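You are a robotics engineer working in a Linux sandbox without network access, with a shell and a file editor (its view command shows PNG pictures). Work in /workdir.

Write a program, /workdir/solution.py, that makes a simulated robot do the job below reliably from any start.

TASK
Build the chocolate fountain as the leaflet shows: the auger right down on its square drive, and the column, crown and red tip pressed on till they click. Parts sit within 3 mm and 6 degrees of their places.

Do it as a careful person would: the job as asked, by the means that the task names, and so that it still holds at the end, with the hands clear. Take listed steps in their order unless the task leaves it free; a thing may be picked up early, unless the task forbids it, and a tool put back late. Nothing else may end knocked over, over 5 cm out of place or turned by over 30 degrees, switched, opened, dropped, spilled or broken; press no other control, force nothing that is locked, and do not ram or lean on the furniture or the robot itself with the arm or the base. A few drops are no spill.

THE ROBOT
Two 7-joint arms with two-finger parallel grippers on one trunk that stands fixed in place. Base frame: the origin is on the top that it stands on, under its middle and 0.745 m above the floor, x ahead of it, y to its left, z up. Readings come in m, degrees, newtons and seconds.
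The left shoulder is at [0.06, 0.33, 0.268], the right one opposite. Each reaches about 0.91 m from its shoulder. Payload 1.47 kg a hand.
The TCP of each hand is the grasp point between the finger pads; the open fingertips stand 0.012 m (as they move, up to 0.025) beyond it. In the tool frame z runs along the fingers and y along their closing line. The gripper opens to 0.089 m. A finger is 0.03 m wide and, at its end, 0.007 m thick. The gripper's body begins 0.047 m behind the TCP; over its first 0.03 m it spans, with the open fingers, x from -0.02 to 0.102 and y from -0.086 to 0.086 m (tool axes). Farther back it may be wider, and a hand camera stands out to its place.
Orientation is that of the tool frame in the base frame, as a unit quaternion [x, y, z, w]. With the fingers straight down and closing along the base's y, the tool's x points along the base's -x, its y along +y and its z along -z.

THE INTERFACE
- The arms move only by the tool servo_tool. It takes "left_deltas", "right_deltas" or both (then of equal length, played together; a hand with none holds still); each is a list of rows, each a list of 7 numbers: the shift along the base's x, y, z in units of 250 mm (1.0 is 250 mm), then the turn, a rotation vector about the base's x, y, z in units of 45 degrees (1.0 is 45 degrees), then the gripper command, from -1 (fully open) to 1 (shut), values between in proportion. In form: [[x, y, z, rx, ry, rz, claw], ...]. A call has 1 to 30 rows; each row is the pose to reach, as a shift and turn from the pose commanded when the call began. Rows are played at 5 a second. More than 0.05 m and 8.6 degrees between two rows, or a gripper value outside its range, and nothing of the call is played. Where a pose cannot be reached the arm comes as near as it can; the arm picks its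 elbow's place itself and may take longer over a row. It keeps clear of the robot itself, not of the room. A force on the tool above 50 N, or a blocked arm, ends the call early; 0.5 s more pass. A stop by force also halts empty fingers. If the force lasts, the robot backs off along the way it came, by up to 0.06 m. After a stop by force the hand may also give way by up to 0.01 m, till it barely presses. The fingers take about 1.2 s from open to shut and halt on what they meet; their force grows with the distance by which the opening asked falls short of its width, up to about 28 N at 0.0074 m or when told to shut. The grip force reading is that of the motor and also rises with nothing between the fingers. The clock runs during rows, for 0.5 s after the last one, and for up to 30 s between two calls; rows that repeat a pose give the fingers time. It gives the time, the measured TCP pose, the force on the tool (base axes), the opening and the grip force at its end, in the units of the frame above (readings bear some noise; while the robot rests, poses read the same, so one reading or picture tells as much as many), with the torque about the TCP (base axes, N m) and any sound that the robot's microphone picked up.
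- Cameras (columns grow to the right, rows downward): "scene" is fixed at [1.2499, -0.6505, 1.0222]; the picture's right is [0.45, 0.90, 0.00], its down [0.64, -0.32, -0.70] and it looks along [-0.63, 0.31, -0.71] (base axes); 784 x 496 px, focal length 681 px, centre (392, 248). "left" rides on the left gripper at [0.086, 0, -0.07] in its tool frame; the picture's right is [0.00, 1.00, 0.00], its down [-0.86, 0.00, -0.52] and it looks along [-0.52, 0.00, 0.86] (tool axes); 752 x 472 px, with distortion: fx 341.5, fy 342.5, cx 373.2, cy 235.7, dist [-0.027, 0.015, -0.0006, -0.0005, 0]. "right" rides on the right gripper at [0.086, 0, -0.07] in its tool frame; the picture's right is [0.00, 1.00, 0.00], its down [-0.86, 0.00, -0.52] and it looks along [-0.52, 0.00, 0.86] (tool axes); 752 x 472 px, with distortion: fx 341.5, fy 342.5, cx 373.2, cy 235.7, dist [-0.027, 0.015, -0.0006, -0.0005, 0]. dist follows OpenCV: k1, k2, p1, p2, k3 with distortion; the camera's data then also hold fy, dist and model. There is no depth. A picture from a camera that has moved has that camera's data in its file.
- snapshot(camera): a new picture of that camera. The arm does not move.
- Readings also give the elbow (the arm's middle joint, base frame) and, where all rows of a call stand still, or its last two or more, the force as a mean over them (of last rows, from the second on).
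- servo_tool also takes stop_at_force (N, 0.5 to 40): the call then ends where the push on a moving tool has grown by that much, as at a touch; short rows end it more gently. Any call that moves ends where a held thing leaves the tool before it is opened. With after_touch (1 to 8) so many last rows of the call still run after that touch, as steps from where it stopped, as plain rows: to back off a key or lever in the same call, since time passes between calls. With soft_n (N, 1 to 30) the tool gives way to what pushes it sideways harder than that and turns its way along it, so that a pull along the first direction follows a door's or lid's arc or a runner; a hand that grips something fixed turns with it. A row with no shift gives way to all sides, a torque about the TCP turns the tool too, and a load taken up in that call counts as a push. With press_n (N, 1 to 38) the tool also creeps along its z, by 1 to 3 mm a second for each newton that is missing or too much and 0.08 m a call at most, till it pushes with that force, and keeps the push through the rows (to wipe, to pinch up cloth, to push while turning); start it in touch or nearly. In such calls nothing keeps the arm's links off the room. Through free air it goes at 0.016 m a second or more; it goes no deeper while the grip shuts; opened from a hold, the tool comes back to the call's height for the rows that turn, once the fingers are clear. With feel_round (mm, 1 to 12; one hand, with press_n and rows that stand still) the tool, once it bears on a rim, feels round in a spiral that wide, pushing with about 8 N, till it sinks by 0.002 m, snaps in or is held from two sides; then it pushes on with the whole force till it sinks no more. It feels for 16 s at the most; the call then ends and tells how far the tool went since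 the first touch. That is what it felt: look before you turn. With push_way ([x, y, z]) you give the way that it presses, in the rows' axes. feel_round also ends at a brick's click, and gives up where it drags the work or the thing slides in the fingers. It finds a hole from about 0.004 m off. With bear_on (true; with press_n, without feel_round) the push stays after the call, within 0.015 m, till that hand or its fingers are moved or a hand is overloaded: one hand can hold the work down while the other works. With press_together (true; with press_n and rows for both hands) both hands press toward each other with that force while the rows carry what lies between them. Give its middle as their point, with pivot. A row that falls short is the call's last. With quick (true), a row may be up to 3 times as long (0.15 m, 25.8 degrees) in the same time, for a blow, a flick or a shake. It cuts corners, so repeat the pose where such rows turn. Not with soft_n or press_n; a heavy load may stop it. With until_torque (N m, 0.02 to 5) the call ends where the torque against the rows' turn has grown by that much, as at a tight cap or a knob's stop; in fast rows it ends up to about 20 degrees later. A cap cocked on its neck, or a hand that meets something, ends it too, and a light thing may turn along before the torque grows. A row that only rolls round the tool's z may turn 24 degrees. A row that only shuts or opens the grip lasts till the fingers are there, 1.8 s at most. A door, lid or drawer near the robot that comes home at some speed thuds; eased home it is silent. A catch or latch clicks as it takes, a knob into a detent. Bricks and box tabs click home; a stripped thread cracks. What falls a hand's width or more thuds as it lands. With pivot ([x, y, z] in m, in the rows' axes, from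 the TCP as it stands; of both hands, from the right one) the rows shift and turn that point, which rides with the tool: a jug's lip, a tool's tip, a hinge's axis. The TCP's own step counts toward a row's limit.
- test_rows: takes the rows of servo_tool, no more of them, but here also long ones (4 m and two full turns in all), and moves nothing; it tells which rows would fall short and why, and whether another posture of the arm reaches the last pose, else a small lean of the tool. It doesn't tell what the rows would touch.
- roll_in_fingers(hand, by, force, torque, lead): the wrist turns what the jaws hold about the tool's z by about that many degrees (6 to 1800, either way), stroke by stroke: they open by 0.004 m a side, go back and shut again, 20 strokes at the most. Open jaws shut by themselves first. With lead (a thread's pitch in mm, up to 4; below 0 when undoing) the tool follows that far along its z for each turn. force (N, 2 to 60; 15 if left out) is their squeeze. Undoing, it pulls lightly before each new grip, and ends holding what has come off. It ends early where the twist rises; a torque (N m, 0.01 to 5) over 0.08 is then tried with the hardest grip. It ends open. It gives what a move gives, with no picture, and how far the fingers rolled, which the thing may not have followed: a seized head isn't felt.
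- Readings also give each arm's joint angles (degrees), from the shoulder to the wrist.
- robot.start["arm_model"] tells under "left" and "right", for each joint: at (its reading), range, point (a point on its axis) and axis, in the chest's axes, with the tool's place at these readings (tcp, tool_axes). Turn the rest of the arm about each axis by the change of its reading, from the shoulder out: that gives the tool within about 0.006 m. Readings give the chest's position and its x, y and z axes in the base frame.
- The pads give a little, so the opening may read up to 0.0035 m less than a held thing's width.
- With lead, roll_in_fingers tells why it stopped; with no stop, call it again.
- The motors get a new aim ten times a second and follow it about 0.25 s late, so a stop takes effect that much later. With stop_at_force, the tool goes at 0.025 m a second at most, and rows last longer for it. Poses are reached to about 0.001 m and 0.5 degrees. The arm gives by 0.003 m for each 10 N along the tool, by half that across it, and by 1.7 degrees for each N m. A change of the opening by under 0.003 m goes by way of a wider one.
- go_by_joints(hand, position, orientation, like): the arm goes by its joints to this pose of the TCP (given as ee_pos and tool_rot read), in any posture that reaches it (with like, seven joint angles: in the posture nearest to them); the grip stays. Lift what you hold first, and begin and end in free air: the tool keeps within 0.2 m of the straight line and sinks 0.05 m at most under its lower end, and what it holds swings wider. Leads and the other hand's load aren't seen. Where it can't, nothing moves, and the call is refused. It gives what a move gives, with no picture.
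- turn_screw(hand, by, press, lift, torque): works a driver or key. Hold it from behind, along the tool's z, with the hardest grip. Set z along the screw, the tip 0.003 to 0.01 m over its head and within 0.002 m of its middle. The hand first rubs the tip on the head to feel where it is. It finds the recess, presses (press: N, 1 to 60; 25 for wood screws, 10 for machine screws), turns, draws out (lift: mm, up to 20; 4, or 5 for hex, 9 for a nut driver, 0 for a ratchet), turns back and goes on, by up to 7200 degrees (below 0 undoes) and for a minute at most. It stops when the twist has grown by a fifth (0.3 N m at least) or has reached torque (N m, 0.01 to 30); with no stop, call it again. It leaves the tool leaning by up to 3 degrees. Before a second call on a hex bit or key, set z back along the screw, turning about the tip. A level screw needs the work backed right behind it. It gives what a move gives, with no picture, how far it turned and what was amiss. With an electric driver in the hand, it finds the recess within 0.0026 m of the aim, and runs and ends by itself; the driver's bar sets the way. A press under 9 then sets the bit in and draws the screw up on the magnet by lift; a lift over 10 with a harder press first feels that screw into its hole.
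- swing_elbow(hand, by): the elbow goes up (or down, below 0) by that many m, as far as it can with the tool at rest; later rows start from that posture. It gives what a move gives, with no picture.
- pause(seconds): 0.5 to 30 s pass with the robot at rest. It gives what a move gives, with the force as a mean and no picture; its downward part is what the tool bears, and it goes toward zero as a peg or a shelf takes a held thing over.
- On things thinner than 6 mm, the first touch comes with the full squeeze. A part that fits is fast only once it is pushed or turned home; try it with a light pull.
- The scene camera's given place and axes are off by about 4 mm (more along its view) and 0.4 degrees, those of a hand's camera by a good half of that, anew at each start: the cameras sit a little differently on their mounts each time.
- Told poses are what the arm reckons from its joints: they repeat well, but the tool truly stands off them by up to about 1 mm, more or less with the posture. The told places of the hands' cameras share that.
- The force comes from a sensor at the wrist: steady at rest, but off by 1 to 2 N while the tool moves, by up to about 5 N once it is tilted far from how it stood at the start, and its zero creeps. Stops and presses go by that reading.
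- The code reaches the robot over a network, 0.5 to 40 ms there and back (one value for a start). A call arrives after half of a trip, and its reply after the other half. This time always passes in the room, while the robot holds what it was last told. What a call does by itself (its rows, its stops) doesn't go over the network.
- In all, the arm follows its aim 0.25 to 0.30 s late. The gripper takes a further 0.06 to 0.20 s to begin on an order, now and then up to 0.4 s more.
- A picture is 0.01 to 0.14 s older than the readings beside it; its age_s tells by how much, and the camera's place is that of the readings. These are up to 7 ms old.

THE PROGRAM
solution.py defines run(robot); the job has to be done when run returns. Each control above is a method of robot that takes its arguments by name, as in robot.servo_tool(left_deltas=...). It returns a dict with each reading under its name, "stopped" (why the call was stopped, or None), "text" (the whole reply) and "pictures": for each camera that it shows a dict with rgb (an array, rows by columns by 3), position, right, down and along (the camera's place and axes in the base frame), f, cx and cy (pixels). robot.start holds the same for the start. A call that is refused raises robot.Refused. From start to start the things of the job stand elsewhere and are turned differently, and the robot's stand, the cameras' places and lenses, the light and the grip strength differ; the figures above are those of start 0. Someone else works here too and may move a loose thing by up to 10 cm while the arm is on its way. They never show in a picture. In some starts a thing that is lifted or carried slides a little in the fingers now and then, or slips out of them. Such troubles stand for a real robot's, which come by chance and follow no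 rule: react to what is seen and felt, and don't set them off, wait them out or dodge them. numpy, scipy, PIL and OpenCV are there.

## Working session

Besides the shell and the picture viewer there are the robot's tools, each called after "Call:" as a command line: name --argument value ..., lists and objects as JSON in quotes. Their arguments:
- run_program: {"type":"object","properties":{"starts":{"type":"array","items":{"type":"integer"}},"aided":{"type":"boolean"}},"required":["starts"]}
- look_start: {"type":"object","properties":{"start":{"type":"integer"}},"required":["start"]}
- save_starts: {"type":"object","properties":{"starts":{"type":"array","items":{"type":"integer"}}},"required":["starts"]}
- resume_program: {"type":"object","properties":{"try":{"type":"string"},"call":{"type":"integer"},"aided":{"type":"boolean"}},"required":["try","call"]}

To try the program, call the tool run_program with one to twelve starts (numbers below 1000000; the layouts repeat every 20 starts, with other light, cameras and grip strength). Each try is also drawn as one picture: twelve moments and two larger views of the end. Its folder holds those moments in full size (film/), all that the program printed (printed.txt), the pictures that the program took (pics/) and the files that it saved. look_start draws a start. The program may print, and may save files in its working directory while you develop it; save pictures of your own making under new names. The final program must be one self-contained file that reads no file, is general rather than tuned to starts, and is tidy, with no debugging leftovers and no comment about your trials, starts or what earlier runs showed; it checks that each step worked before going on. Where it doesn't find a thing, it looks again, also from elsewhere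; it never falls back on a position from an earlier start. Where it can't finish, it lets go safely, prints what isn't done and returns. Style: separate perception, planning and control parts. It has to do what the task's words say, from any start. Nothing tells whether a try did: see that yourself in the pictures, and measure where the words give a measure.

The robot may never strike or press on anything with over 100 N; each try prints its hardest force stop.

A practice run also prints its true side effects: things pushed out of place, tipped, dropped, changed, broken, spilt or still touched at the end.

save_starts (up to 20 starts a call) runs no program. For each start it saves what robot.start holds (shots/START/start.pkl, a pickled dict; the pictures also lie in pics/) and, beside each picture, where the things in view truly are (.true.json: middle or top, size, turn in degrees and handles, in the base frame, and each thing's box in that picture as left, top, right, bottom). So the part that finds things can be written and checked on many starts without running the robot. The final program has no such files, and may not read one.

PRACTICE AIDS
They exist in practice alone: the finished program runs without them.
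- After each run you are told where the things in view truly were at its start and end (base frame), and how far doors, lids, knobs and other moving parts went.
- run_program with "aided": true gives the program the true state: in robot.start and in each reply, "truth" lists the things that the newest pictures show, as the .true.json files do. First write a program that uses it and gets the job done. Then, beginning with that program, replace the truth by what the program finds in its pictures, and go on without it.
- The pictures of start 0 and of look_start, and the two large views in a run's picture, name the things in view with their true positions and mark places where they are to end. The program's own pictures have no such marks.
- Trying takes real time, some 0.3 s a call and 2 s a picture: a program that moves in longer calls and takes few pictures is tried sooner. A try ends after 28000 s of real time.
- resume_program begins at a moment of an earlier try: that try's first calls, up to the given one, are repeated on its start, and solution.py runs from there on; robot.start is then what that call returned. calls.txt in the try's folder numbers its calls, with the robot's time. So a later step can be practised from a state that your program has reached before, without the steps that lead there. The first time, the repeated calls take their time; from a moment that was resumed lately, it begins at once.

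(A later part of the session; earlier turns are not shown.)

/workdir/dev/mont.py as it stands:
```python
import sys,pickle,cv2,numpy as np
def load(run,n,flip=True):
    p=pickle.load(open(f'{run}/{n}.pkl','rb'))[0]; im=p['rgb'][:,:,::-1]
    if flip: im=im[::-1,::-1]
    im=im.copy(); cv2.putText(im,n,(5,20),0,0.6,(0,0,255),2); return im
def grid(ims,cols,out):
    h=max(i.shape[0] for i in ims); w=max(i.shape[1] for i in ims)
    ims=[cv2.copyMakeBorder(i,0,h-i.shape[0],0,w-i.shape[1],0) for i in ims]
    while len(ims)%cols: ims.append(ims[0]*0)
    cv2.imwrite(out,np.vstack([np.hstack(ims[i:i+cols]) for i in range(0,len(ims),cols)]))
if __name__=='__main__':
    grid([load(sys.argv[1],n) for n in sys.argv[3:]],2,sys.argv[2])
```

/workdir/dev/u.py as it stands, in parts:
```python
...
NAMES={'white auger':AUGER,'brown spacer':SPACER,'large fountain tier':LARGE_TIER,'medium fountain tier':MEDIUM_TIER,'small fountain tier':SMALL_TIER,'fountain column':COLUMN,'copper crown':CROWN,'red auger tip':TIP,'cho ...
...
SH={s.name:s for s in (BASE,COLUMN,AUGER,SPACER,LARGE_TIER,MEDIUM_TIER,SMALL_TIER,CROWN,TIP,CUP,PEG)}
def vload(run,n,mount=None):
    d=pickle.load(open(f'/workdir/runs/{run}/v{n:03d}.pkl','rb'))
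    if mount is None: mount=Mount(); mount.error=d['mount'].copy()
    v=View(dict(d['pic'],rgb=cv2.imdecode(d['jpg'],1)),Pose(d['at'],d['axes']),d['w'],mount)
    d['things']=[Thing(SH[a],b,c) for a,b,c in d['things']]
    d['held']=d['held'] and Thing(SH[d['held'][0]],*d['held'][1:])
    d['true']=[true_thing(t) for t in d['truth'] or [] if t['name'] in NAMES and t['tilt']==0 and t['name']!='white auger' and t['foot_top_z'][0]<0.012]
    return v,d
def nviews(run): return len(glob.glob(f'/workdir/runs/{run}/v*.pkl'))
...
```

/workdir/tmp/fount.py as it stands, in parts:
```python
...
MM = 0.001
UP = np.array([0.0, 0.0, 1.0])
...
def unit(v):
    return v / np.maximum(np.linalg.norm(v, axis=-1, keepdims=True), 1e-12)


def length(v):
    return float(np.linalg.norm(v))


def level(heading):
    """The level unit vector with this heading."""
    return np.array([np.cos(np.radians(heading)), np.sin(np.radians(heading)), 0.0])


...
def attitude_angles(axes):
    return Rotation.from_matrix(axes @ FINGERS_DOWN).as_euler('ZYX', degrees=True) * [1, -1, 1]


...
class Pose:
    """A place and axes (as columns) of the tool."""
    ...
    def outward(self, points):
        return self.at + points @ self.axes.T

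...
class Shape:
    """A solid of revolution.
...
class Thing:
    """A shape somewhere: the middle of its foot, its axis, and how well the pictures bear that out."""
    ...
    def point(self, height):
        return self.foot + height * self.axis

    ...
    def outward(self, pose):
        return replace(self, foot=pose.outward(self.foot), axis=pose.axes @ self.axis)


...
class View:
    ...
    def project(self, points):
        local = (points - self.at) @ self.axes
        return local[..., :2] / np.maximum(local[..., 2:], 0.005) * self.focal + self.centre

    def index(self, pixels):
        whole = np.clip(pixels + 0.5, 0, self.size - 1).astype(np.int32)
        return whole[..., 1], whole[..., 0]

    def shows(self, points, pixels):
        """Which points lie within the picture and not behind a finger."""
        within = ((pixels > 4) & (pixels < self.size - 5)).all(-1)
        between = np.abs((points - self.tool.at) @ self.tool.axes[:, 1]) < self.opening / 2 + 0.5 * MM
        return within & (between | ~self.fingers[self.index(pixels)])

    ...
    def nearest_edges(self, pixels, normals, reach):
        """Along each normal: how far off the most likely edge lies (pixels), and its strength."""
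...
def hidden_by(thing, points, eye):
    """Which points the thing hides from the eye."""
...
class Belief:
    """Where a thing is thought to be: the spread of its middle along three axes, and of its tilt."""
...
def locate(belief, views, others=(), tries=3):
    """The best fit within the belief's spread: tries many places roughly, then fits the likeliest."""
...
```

View /workdir/tmp/a.png

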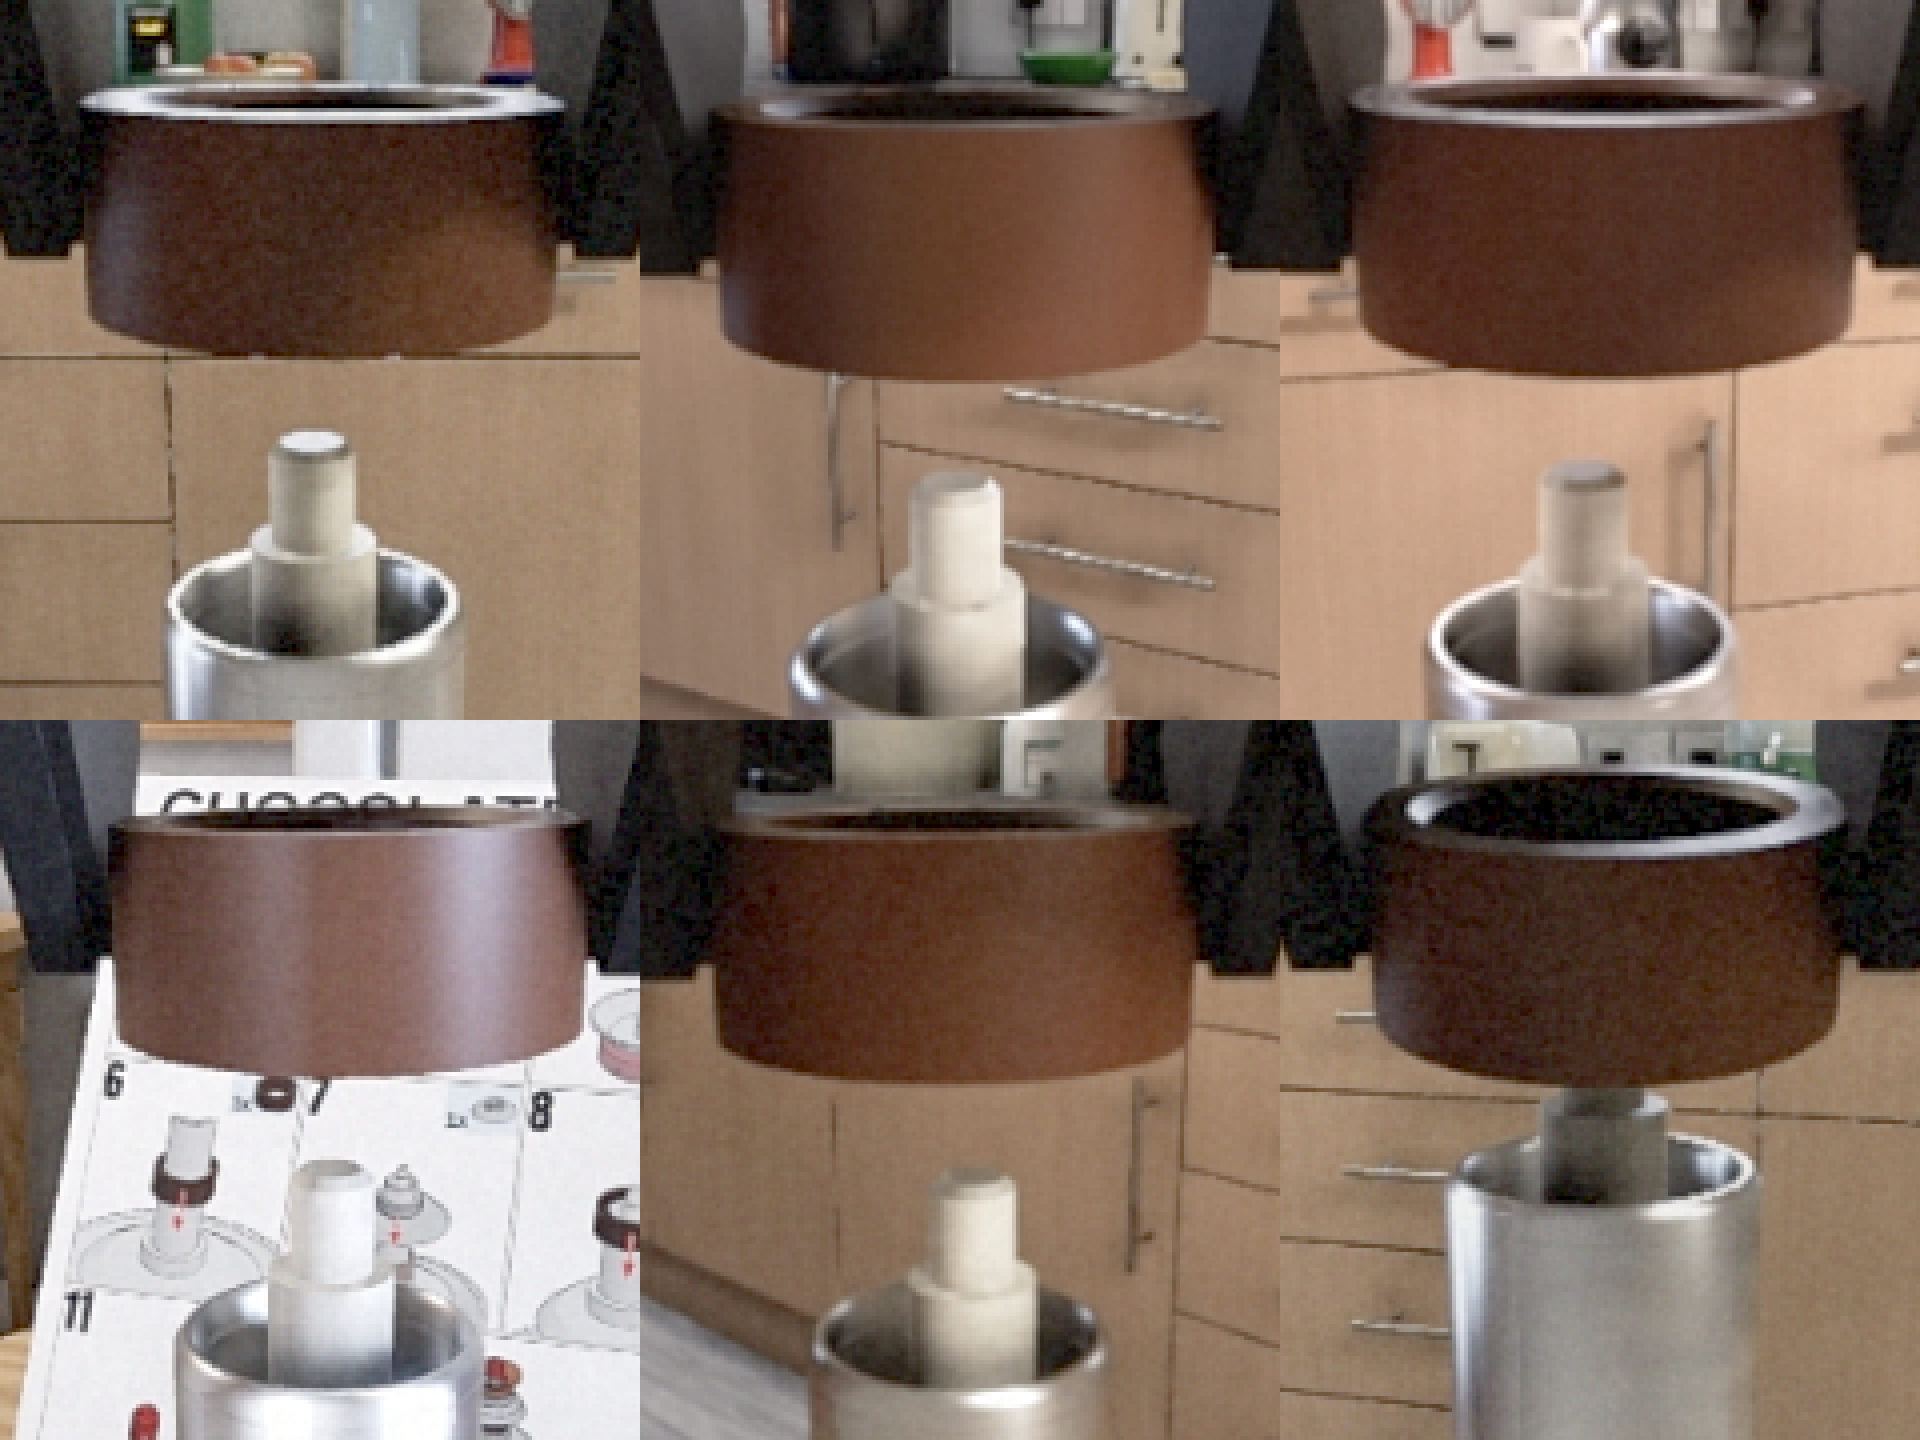

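```bash
cd /workdir && cat > dev/bench0.py <<'E'
# cache of all line_up looks with truth
import sys; sys.path.insert(0,'/workdir/dev')
from u import *
import os
def cases(runs):
    out=[]
    for run in runs:
        first=None; prev=None
        for n in range(1,nviews(run)+1):
            d=pickle.load(open(f'/workdir/runs/{run}/v{n:03d}.pkl','rb'))
            if not d['who'].startswith('line_up') or not d['truth']: first=None; continue
            isfirst=first is None
            if isfirst: first=d['held']
            tool=Pose(d['at'],d['axes']); h=Thing(SH[d['held'][0]],*d['held'][1:]).outward(tool)
            tr=[t for t in d['truth'] if NAMES.get(t['name']) is h.shape]
            if not tr: continue
            t=min(tr,key=lambda t:length(h.middle-t['centre']))
            if length(h.middle-t['centre'])>0.03: continue
            ax=[x for x in d['truth'] if x['name'] in NAMES and x is not t and x['tilt']==0 and length(np.array(x['centre'][:2])-d['things'][0][1][:2])<0.008]
            if not ax: continue
            out.append(dict(run=run,n=n,shape=h.shape.name,first=isfirst,pick=first,centre=np.array(t['centre']),tilt=t['tilt'],axis=np.mean([x['centre'][:2] for x in ax],0),done=d['done']))
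    return out
if __name__=='__main__':
    runs=sorted(os.path.basename(r) for r in glob.glob('/workdir/runs/01[1-9]_start*') if '012' not in r)
    C=cases(runs); pickle.dump(C,open('/workdir/data/bench.pkl','wb'))
    from collections import Counter
    print(Counter((c['shape'],c['first']) for c in C))
E
OMP_NUM_THREADS=1 python3 dev/bench0.py
cat > tmp/b1.py <<'E'
import sys; sys.path.insert(0,'/workdir/dev')
from u import *
C=pickle.load(open('/workdir/data/bench.pkl','rb'))
for c in C:
    if not c['first']: continue
    d=pickle.load(open(f"/workdir/runs/{c['run']}/v{c['n']:03d}.pkl",'rb')); tool=Pose(d['at'],d['axes'])
    h=Thing(SH[c['pick'][0]],*c['pick'][1:]).outward(tool); hd=attitude_angles(tool.axes)[0]; A=np.array([level(hd),level(hd+90),UP])
    c['e']=A@(h.middle-c['centre'])*1e3; c['b']=A[:2,:2]@(d['things'][0][1][:2]-c['axis'])*1e3; c['t']=h.tilt
for s in SH:
    L=[c for c in C if c['first'] and c['shape']==s]
    if not L: continue
    print(s,len(L))
    E=np.array([np.r_[c['e'],c['b'],c['e'][:2]-c['b'],c['tilt']] for c in L])
    print('  mean',E.mean(0),'\n  std ',E.std(0))
    print('  rel fwd',np.round(E[:,5],1)); print('  tilt',E[:,7].astype(int))
E
OMP_NUM_THREADS=1 python3 tmp/b1.py
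```

```text
Counter({('spacer', False): 69, ('spacer', True): 40, ('red tip', False): 23, ('column', True): 13, ('auger', True): 12, ('large tier', True): 11, ('medium tier', True): 10, ('red tip', True): 9, ('small tier', True): 8, ('crown', True): 8, ('column', False): 6})
column 13
  mean [-0.14  0.18  0.09 -0.31 -0.01  0.17  0.19  0.31] 
  std  [1.24 0.61 0.8  1.1  0.91 1.24 0.6  0.46]
  rel fwd [ 1.2  0.5  2.9 -1.   0.3 -0.   0.2 -2.3  0.6 -0.9  1.1 -1.   0.6]
  tilt [0 1 1 0 0 1 0 0 0 0 0 1 0]
auger 12
  mean [ 0.58 -0.14  0.13 -0.26 -0.27  0.83  0.13  0.58] 
  std  [1.44 0.79 0.81 0.56 1.34 1.33 0.95 0.49]
  rel fwd [-0.3 -1.   1.  -0.9 -0.8  1.3  2.2  1.   2.6  0.8  0.9  3.2]
  tilt [1 0 1 1 1 0 1 0 1 0 1 0]
spacer 40
  mean [ 0.22  0.07 -0.19 -0.32 -0.1   0.54  0.17  0.6 ] 
  std  [1.29 0.46 0.56 1.17 1.27 1.18 1.16 1.24]
  rel fwd [ 2.3  1.5  0.9 -0.2  4.4  0.2  1.2  0.4  1.1  1.2  2.   1.8 -0.5 -0.1  2.1 -0.6  0.6 -0.1 -0.3  1.1  1.2 -1.  -2.1 -0.3  0.2 -1.7 -1.1  2.1  1.1 -0.1  0.7  0.2  1.7  0.6  0.1 -0.4  0.6  0.1  0.9
 -0.3]
  tilt [1 1 0 0 2 0 0 0 1 0 1 0 0 0 0 1 0 1 0 0 7 0 0 0 1 0 0 1 0 0 1 0 3 0 0 0 0 2 0 1]
large tier 11
  mean [-0.09  0.06 -0.22 -0.09  0.28  0.01 -0.21  0.45] 
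  std  [1.17 0.37 0.41 1.36 0.99 1.05 0.9  0.5 ]
  rel fwd [ 1.6  1.8 -0.9 -0.7  0.1  0.1  1.  -0.7  0.4 -1.4 -1.2]
  tilt [1 0 0 0 1 0 0 1 1 0 1]
medium tier 10
  mean [ 0.15  0.24 -0.05 -0.04  0.42  0.18 -0.18  0.2 ] 
  std  [1.26 0.54 0.29 1.4  0.83 1.39 0.86 0.4 ]
  rel fwd [ 2.1  2.3 -0.2  1.7 -2.3 -0.6 -0.1 -0.4  0.4 -1. ]
  tilt [1 0 0 0 0 0 0 1 0 0]
small tier 8
  mean [-0.44  0.44 -0.07 -0.55 -0.12  0.1   0.56  1.  ] 
  std  [0.7  0.4  0.95 1.16 1.6  1.01 1.42 1.94]
  rel fwd [-0.3 -0.  -2.1 -0.6  1.2  0.9  0.5  1.1]
  tilt [1 0 0 0 0 1 6 0]
crown 8
  mean [0.7  0.36 0.12 0.19 0.05 0.51 0.32 1.25] 
  std  [1.07 0.69 0.57 1.16 1.18 0.93 0.96 1.92]
  rel fwd [-0.9  0.8  0.4 -0.7  1.9  1.6  0.7  0.2]
  tilt [0 0 4 1 0 5 0 0]
red tip 9
  mean [ 1.19  0.32  0.18 -0.1   0.21  1.29  0.11  0.89] 
  std  [0.94 0.6  0.4  1.17 1.36 0.86 1.01 0.74]
  rel fwd [1.4 2.4 0.1 2.5 1.1 0.7 0.1 2.1 1.3]
  tilt [1 0 1 2 1 0 1 0 2]
```

```bash
cd /workdir && cat > tmp/b2.py <<'E'
import sys; sys.path.insert(0,'/workdir/dev')
from u import *
C=pickle.load(open('/workdir/data/bench.pkl','rb'))
R={p:[] for p in (0.6,1.0,1.5,2.2)}
for c in C:
    if not c['first'] or c['shape'] not in('spacer',): continue
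    v,d=vload(c['run'],c['n']); col=d['things'][1]; others=[t for t in d['things'] if t is not col]+[d['held'].outward(v.tool)]
    col=locate(Belief(col,(2*MM,2*MM,0.5*MM),0.3),[v],others)
    tow=unit((v.at-col.foot)*[1,1,0]); side=np.cross(UP,tow); D=length((v.at-col.foot)[:2]); cs=0.015/D
    for s in(-1,1):
        z=np.linspace(0.075,0.158,60); P=col.foot+z[:,None]*col.axis+0.015*(cs*tow+s*np.sqrt(1-cs*cs)*side)
        px=v.project(P); ok=v.shows(P,px)
        for o in others: ok&=~hidden_by(o,P,v.at)
        if ok.sum()<25: continue
        px=px[ok]; n=unit(v.project(P[ok]+s*side*1e-4)-px); t=unit(px[-1]-px[0]); n=unit(n-t*(n@t)[:,None])
        g=v.rgb.mean(2); a=g[v.index(px-2.5*n)]; b=g[v.index(px+2.5*n)]; con=(a-b)/(a+b)
        for p in R:
            v.tone=np.float32(255*((v.rgb+4)/255)**p)
            m,st=v.nearest_edges(px,n,2)
            k=(np.abs(con)>0.08)&(st>0)
            if k.sum()<15: continue
            X=np.c_[np.ones(k.sum()),z[ok][k]]
            rm=m[k]-X@np.linalg.lstsq(X,m[k],rcond=None)[0]; rc=con[k]-X@np.linalg.lstsq(X,con[k],rcond=None)[0]
            R[p].append(np.c_[rc,rm,con[k],m[k]])
for p in R:
    A=np.vstack(R[p]); print(p,len(A),'slope',np.polyfit(A[:,0],A[:,1].clip(-1,1),1),'raw',np.polyfit(A[:,2],A[:,3],1),'mad',np.median(np.abs(A[:,1])))
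E
OMP_NUM_THREADS=1 python3 tmp/b2.py
```

```text
0.6 3590 slope [0.34 0.  ] raw [ 0.04 -0.05] mad 0.16210750546856223
1.0 3582 slope [0.1 0. ] raw [-0.21 -0.05] mad 0.15198966813276704
1.5 3573 slope [-0.16  0.  ] raw [-0.49 -0.04] mad 0.151083970133444
2.2 3554 slope [-0.47  0.  ] raw [-0.79 -0.01] mad 0.16282195525369564
```

```bash
cd /workdir && cat > tmp/s2.py <<'E'
import sys; sys.path.insert(0,'/workdir/dev')
from u import *
ims=[]
for run,n in [('013_start42',73),('013_start55',16),('013_start49',29),('013_start45',18),('013_start42',52),('013_start55',80)]:
    v,d=vload(run,n); v.tone=v.rgb
    col=d['things'][1]; others=[t for t in d['things'] if t is not col]+[d['held'].outward(v.tool)]
    S=Shape('c','steel',[(13,60),(15,60),(15,161),(14,162),(13,162)],creases=(3,),top=(3,))
    t=locate(Belief(Thing(S,col.foot),(2*MM,2*MM,1*MM),0.3),[v],others[2:])
    c=v.project(t.point(0.162)); f=6; lo=(c-[52,45]).astype(int)
    im=(255*(v.rgb[...,::-1]/255)**0.8).astype(np.uint8)
    im=cv2.warpAffine(im,np.array([[f,0,(0.5-lo[0])*f-0.5],[0,f,(0.5-lo[1])*f-0.5]]),(104*f,110*f),flags=cv2.INTER_CUBIC)
    a=np.linspace(0,2*np.pi,40,endpoint=False)
    for r,z,colr in[(15,161,(0,255,0)),(14,162,(0,0,255)),(13,161.5,(255,0,0)),(15,150,(0,255,0)),(6,168,(0,255,0)),(4,177.3,(0,255,0)),(3.3,178,(0,0,255))]:
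        for q in (v.project(t.point(z*MM)+r*MM*np.c_[np.cos(a),np.sin(a),0*a][::1 if r>7 else 3])-lo+0.5)*f-0.5: cv2.circle(im,(int(q[0]*16),int(q[1]*16)),18,colr,-1,cv2.LINE_AA,4)
    ims.append(im[::-1,::-1].copy()); print((t.foot-col.foot)*1e3)
grid(ims,3,'/workdir/tmp/a.png')
E
OMP_NUM_THREADS=1 python3 tmp/s2.py
```

```text
Traceback (most recent call last):
  File "/workdir/tmp/s2.py", line 7, in <module>
    S=Shape('c','steel',[(13,60),(15,60),(15,161),(14,162),(13,162)],creases=(3,),top=(3,))
  File "/workdir/tmp/fount.py", line 108, in __init__
    self.foot_radius = self.section[self.section[:, 1] < 2 * MM, 0].max()
                       ~~~~~~~~~~~~~~~~~~~~~~~~~~~~~~~~~~~~~~~~~~~~~~~~^^
ValueError: zero-size array to reduction operation maximum which has no identity
```

View /workdir/tmp/a.png

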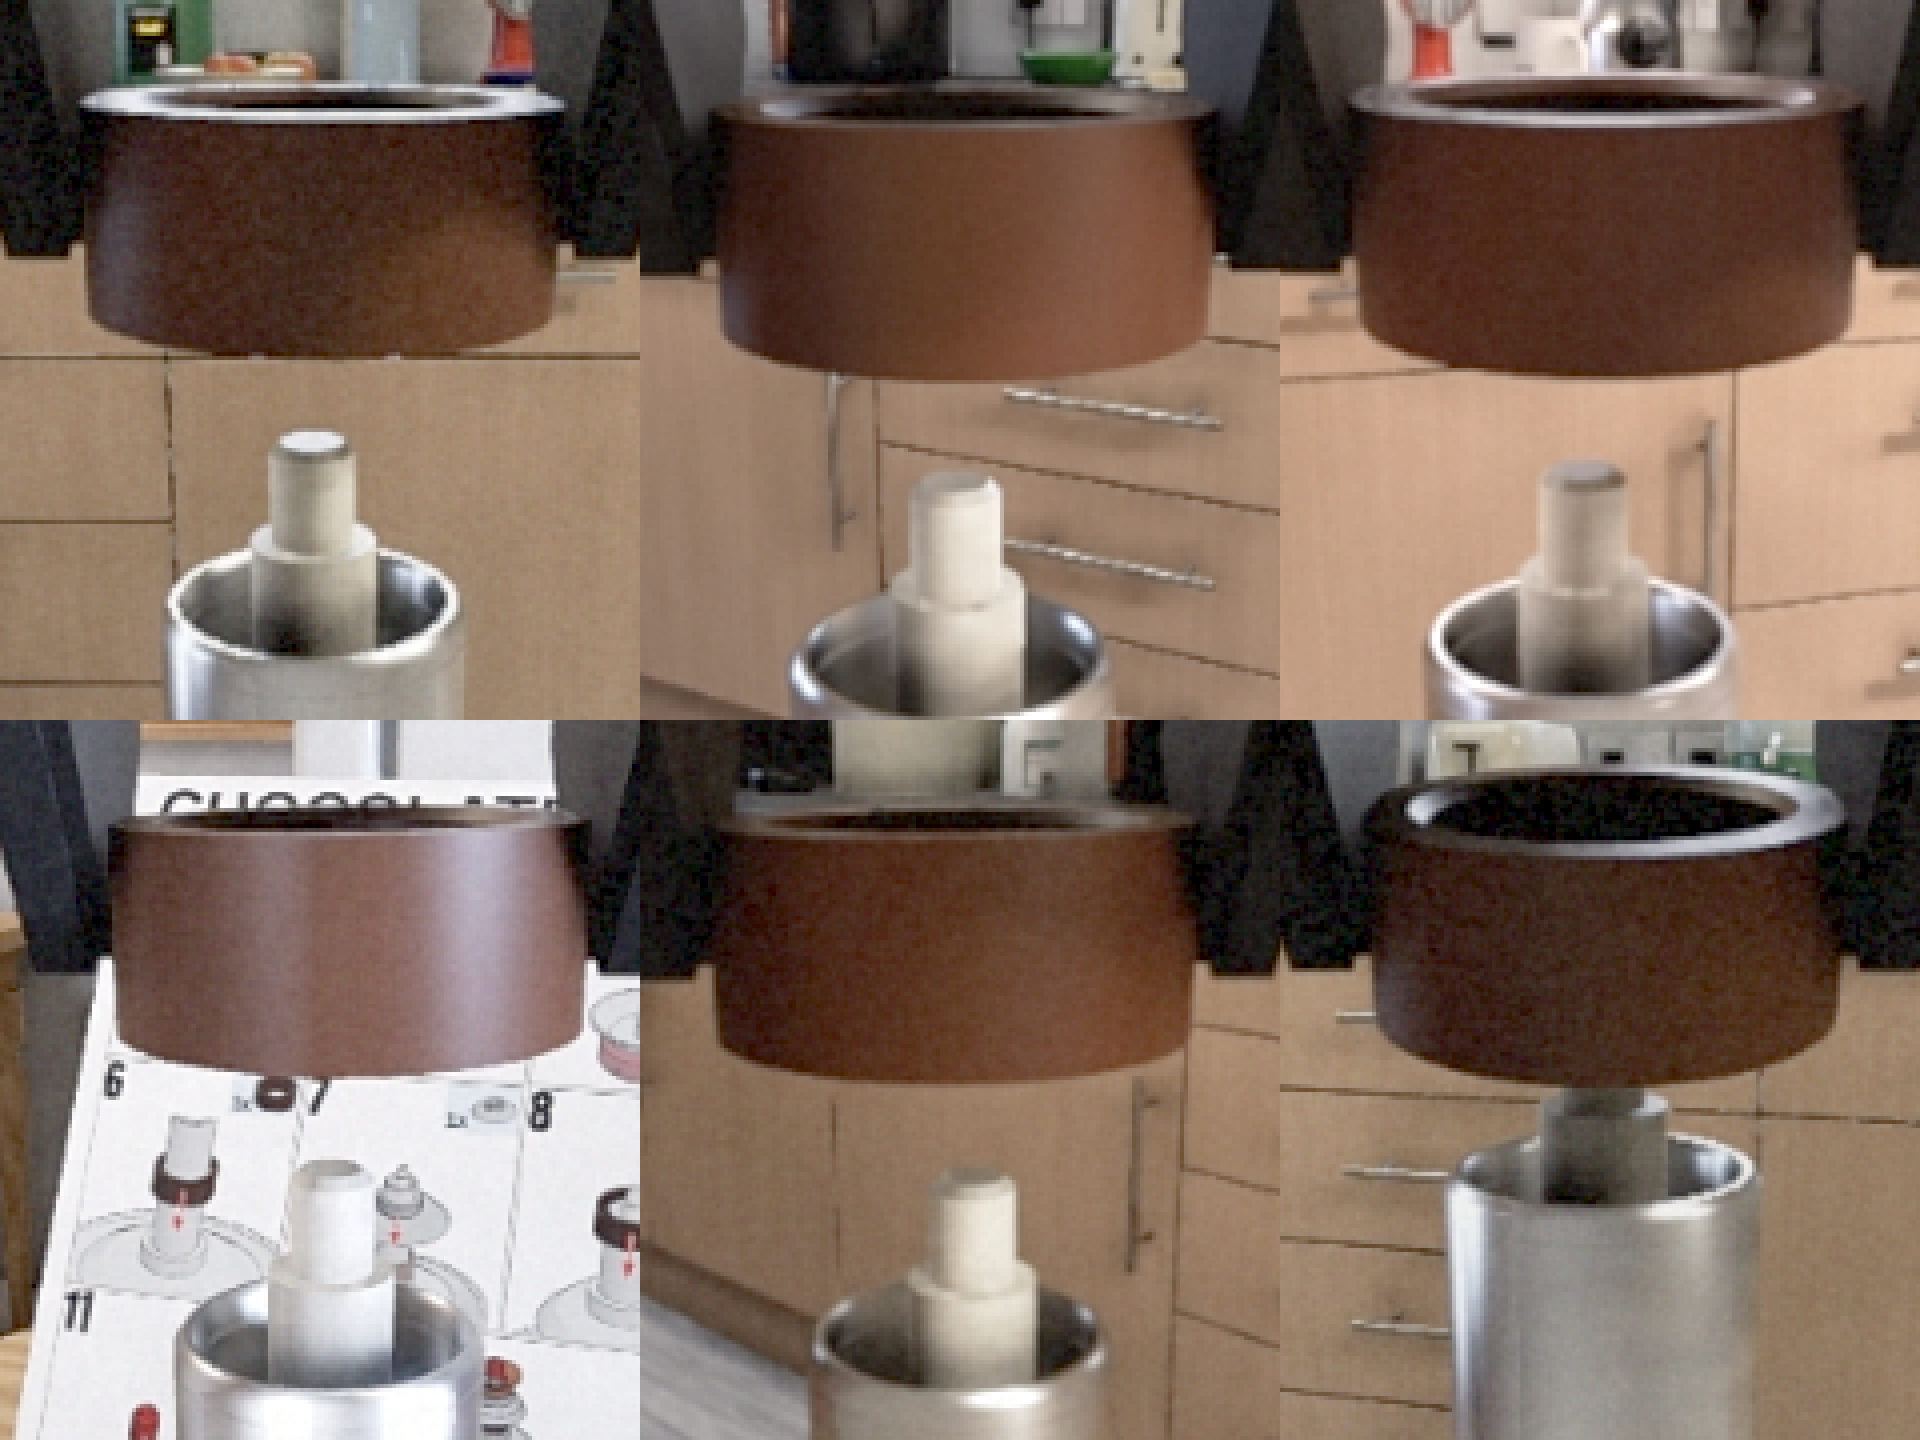

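```bash
cd /workdir && sed -i 's/\[(13,60),(15,60),/[(13,0),(15,0),/' tmp/s2.py && sed -i 's/f=6;/f=5;/' tmp/s2.py && OMP_NUM_THREADS=1 python3 tmp/s2.py
```

```text
[-0.01 -0.56  0.15]
[-0.46 -1.13  0.18]
[ 1.43 -1.85 -0.64]
[0.17 0.54 0.57]
[ 0.58 -0.97 -0.39]
[-0.16 -0.94 -0.21]
```

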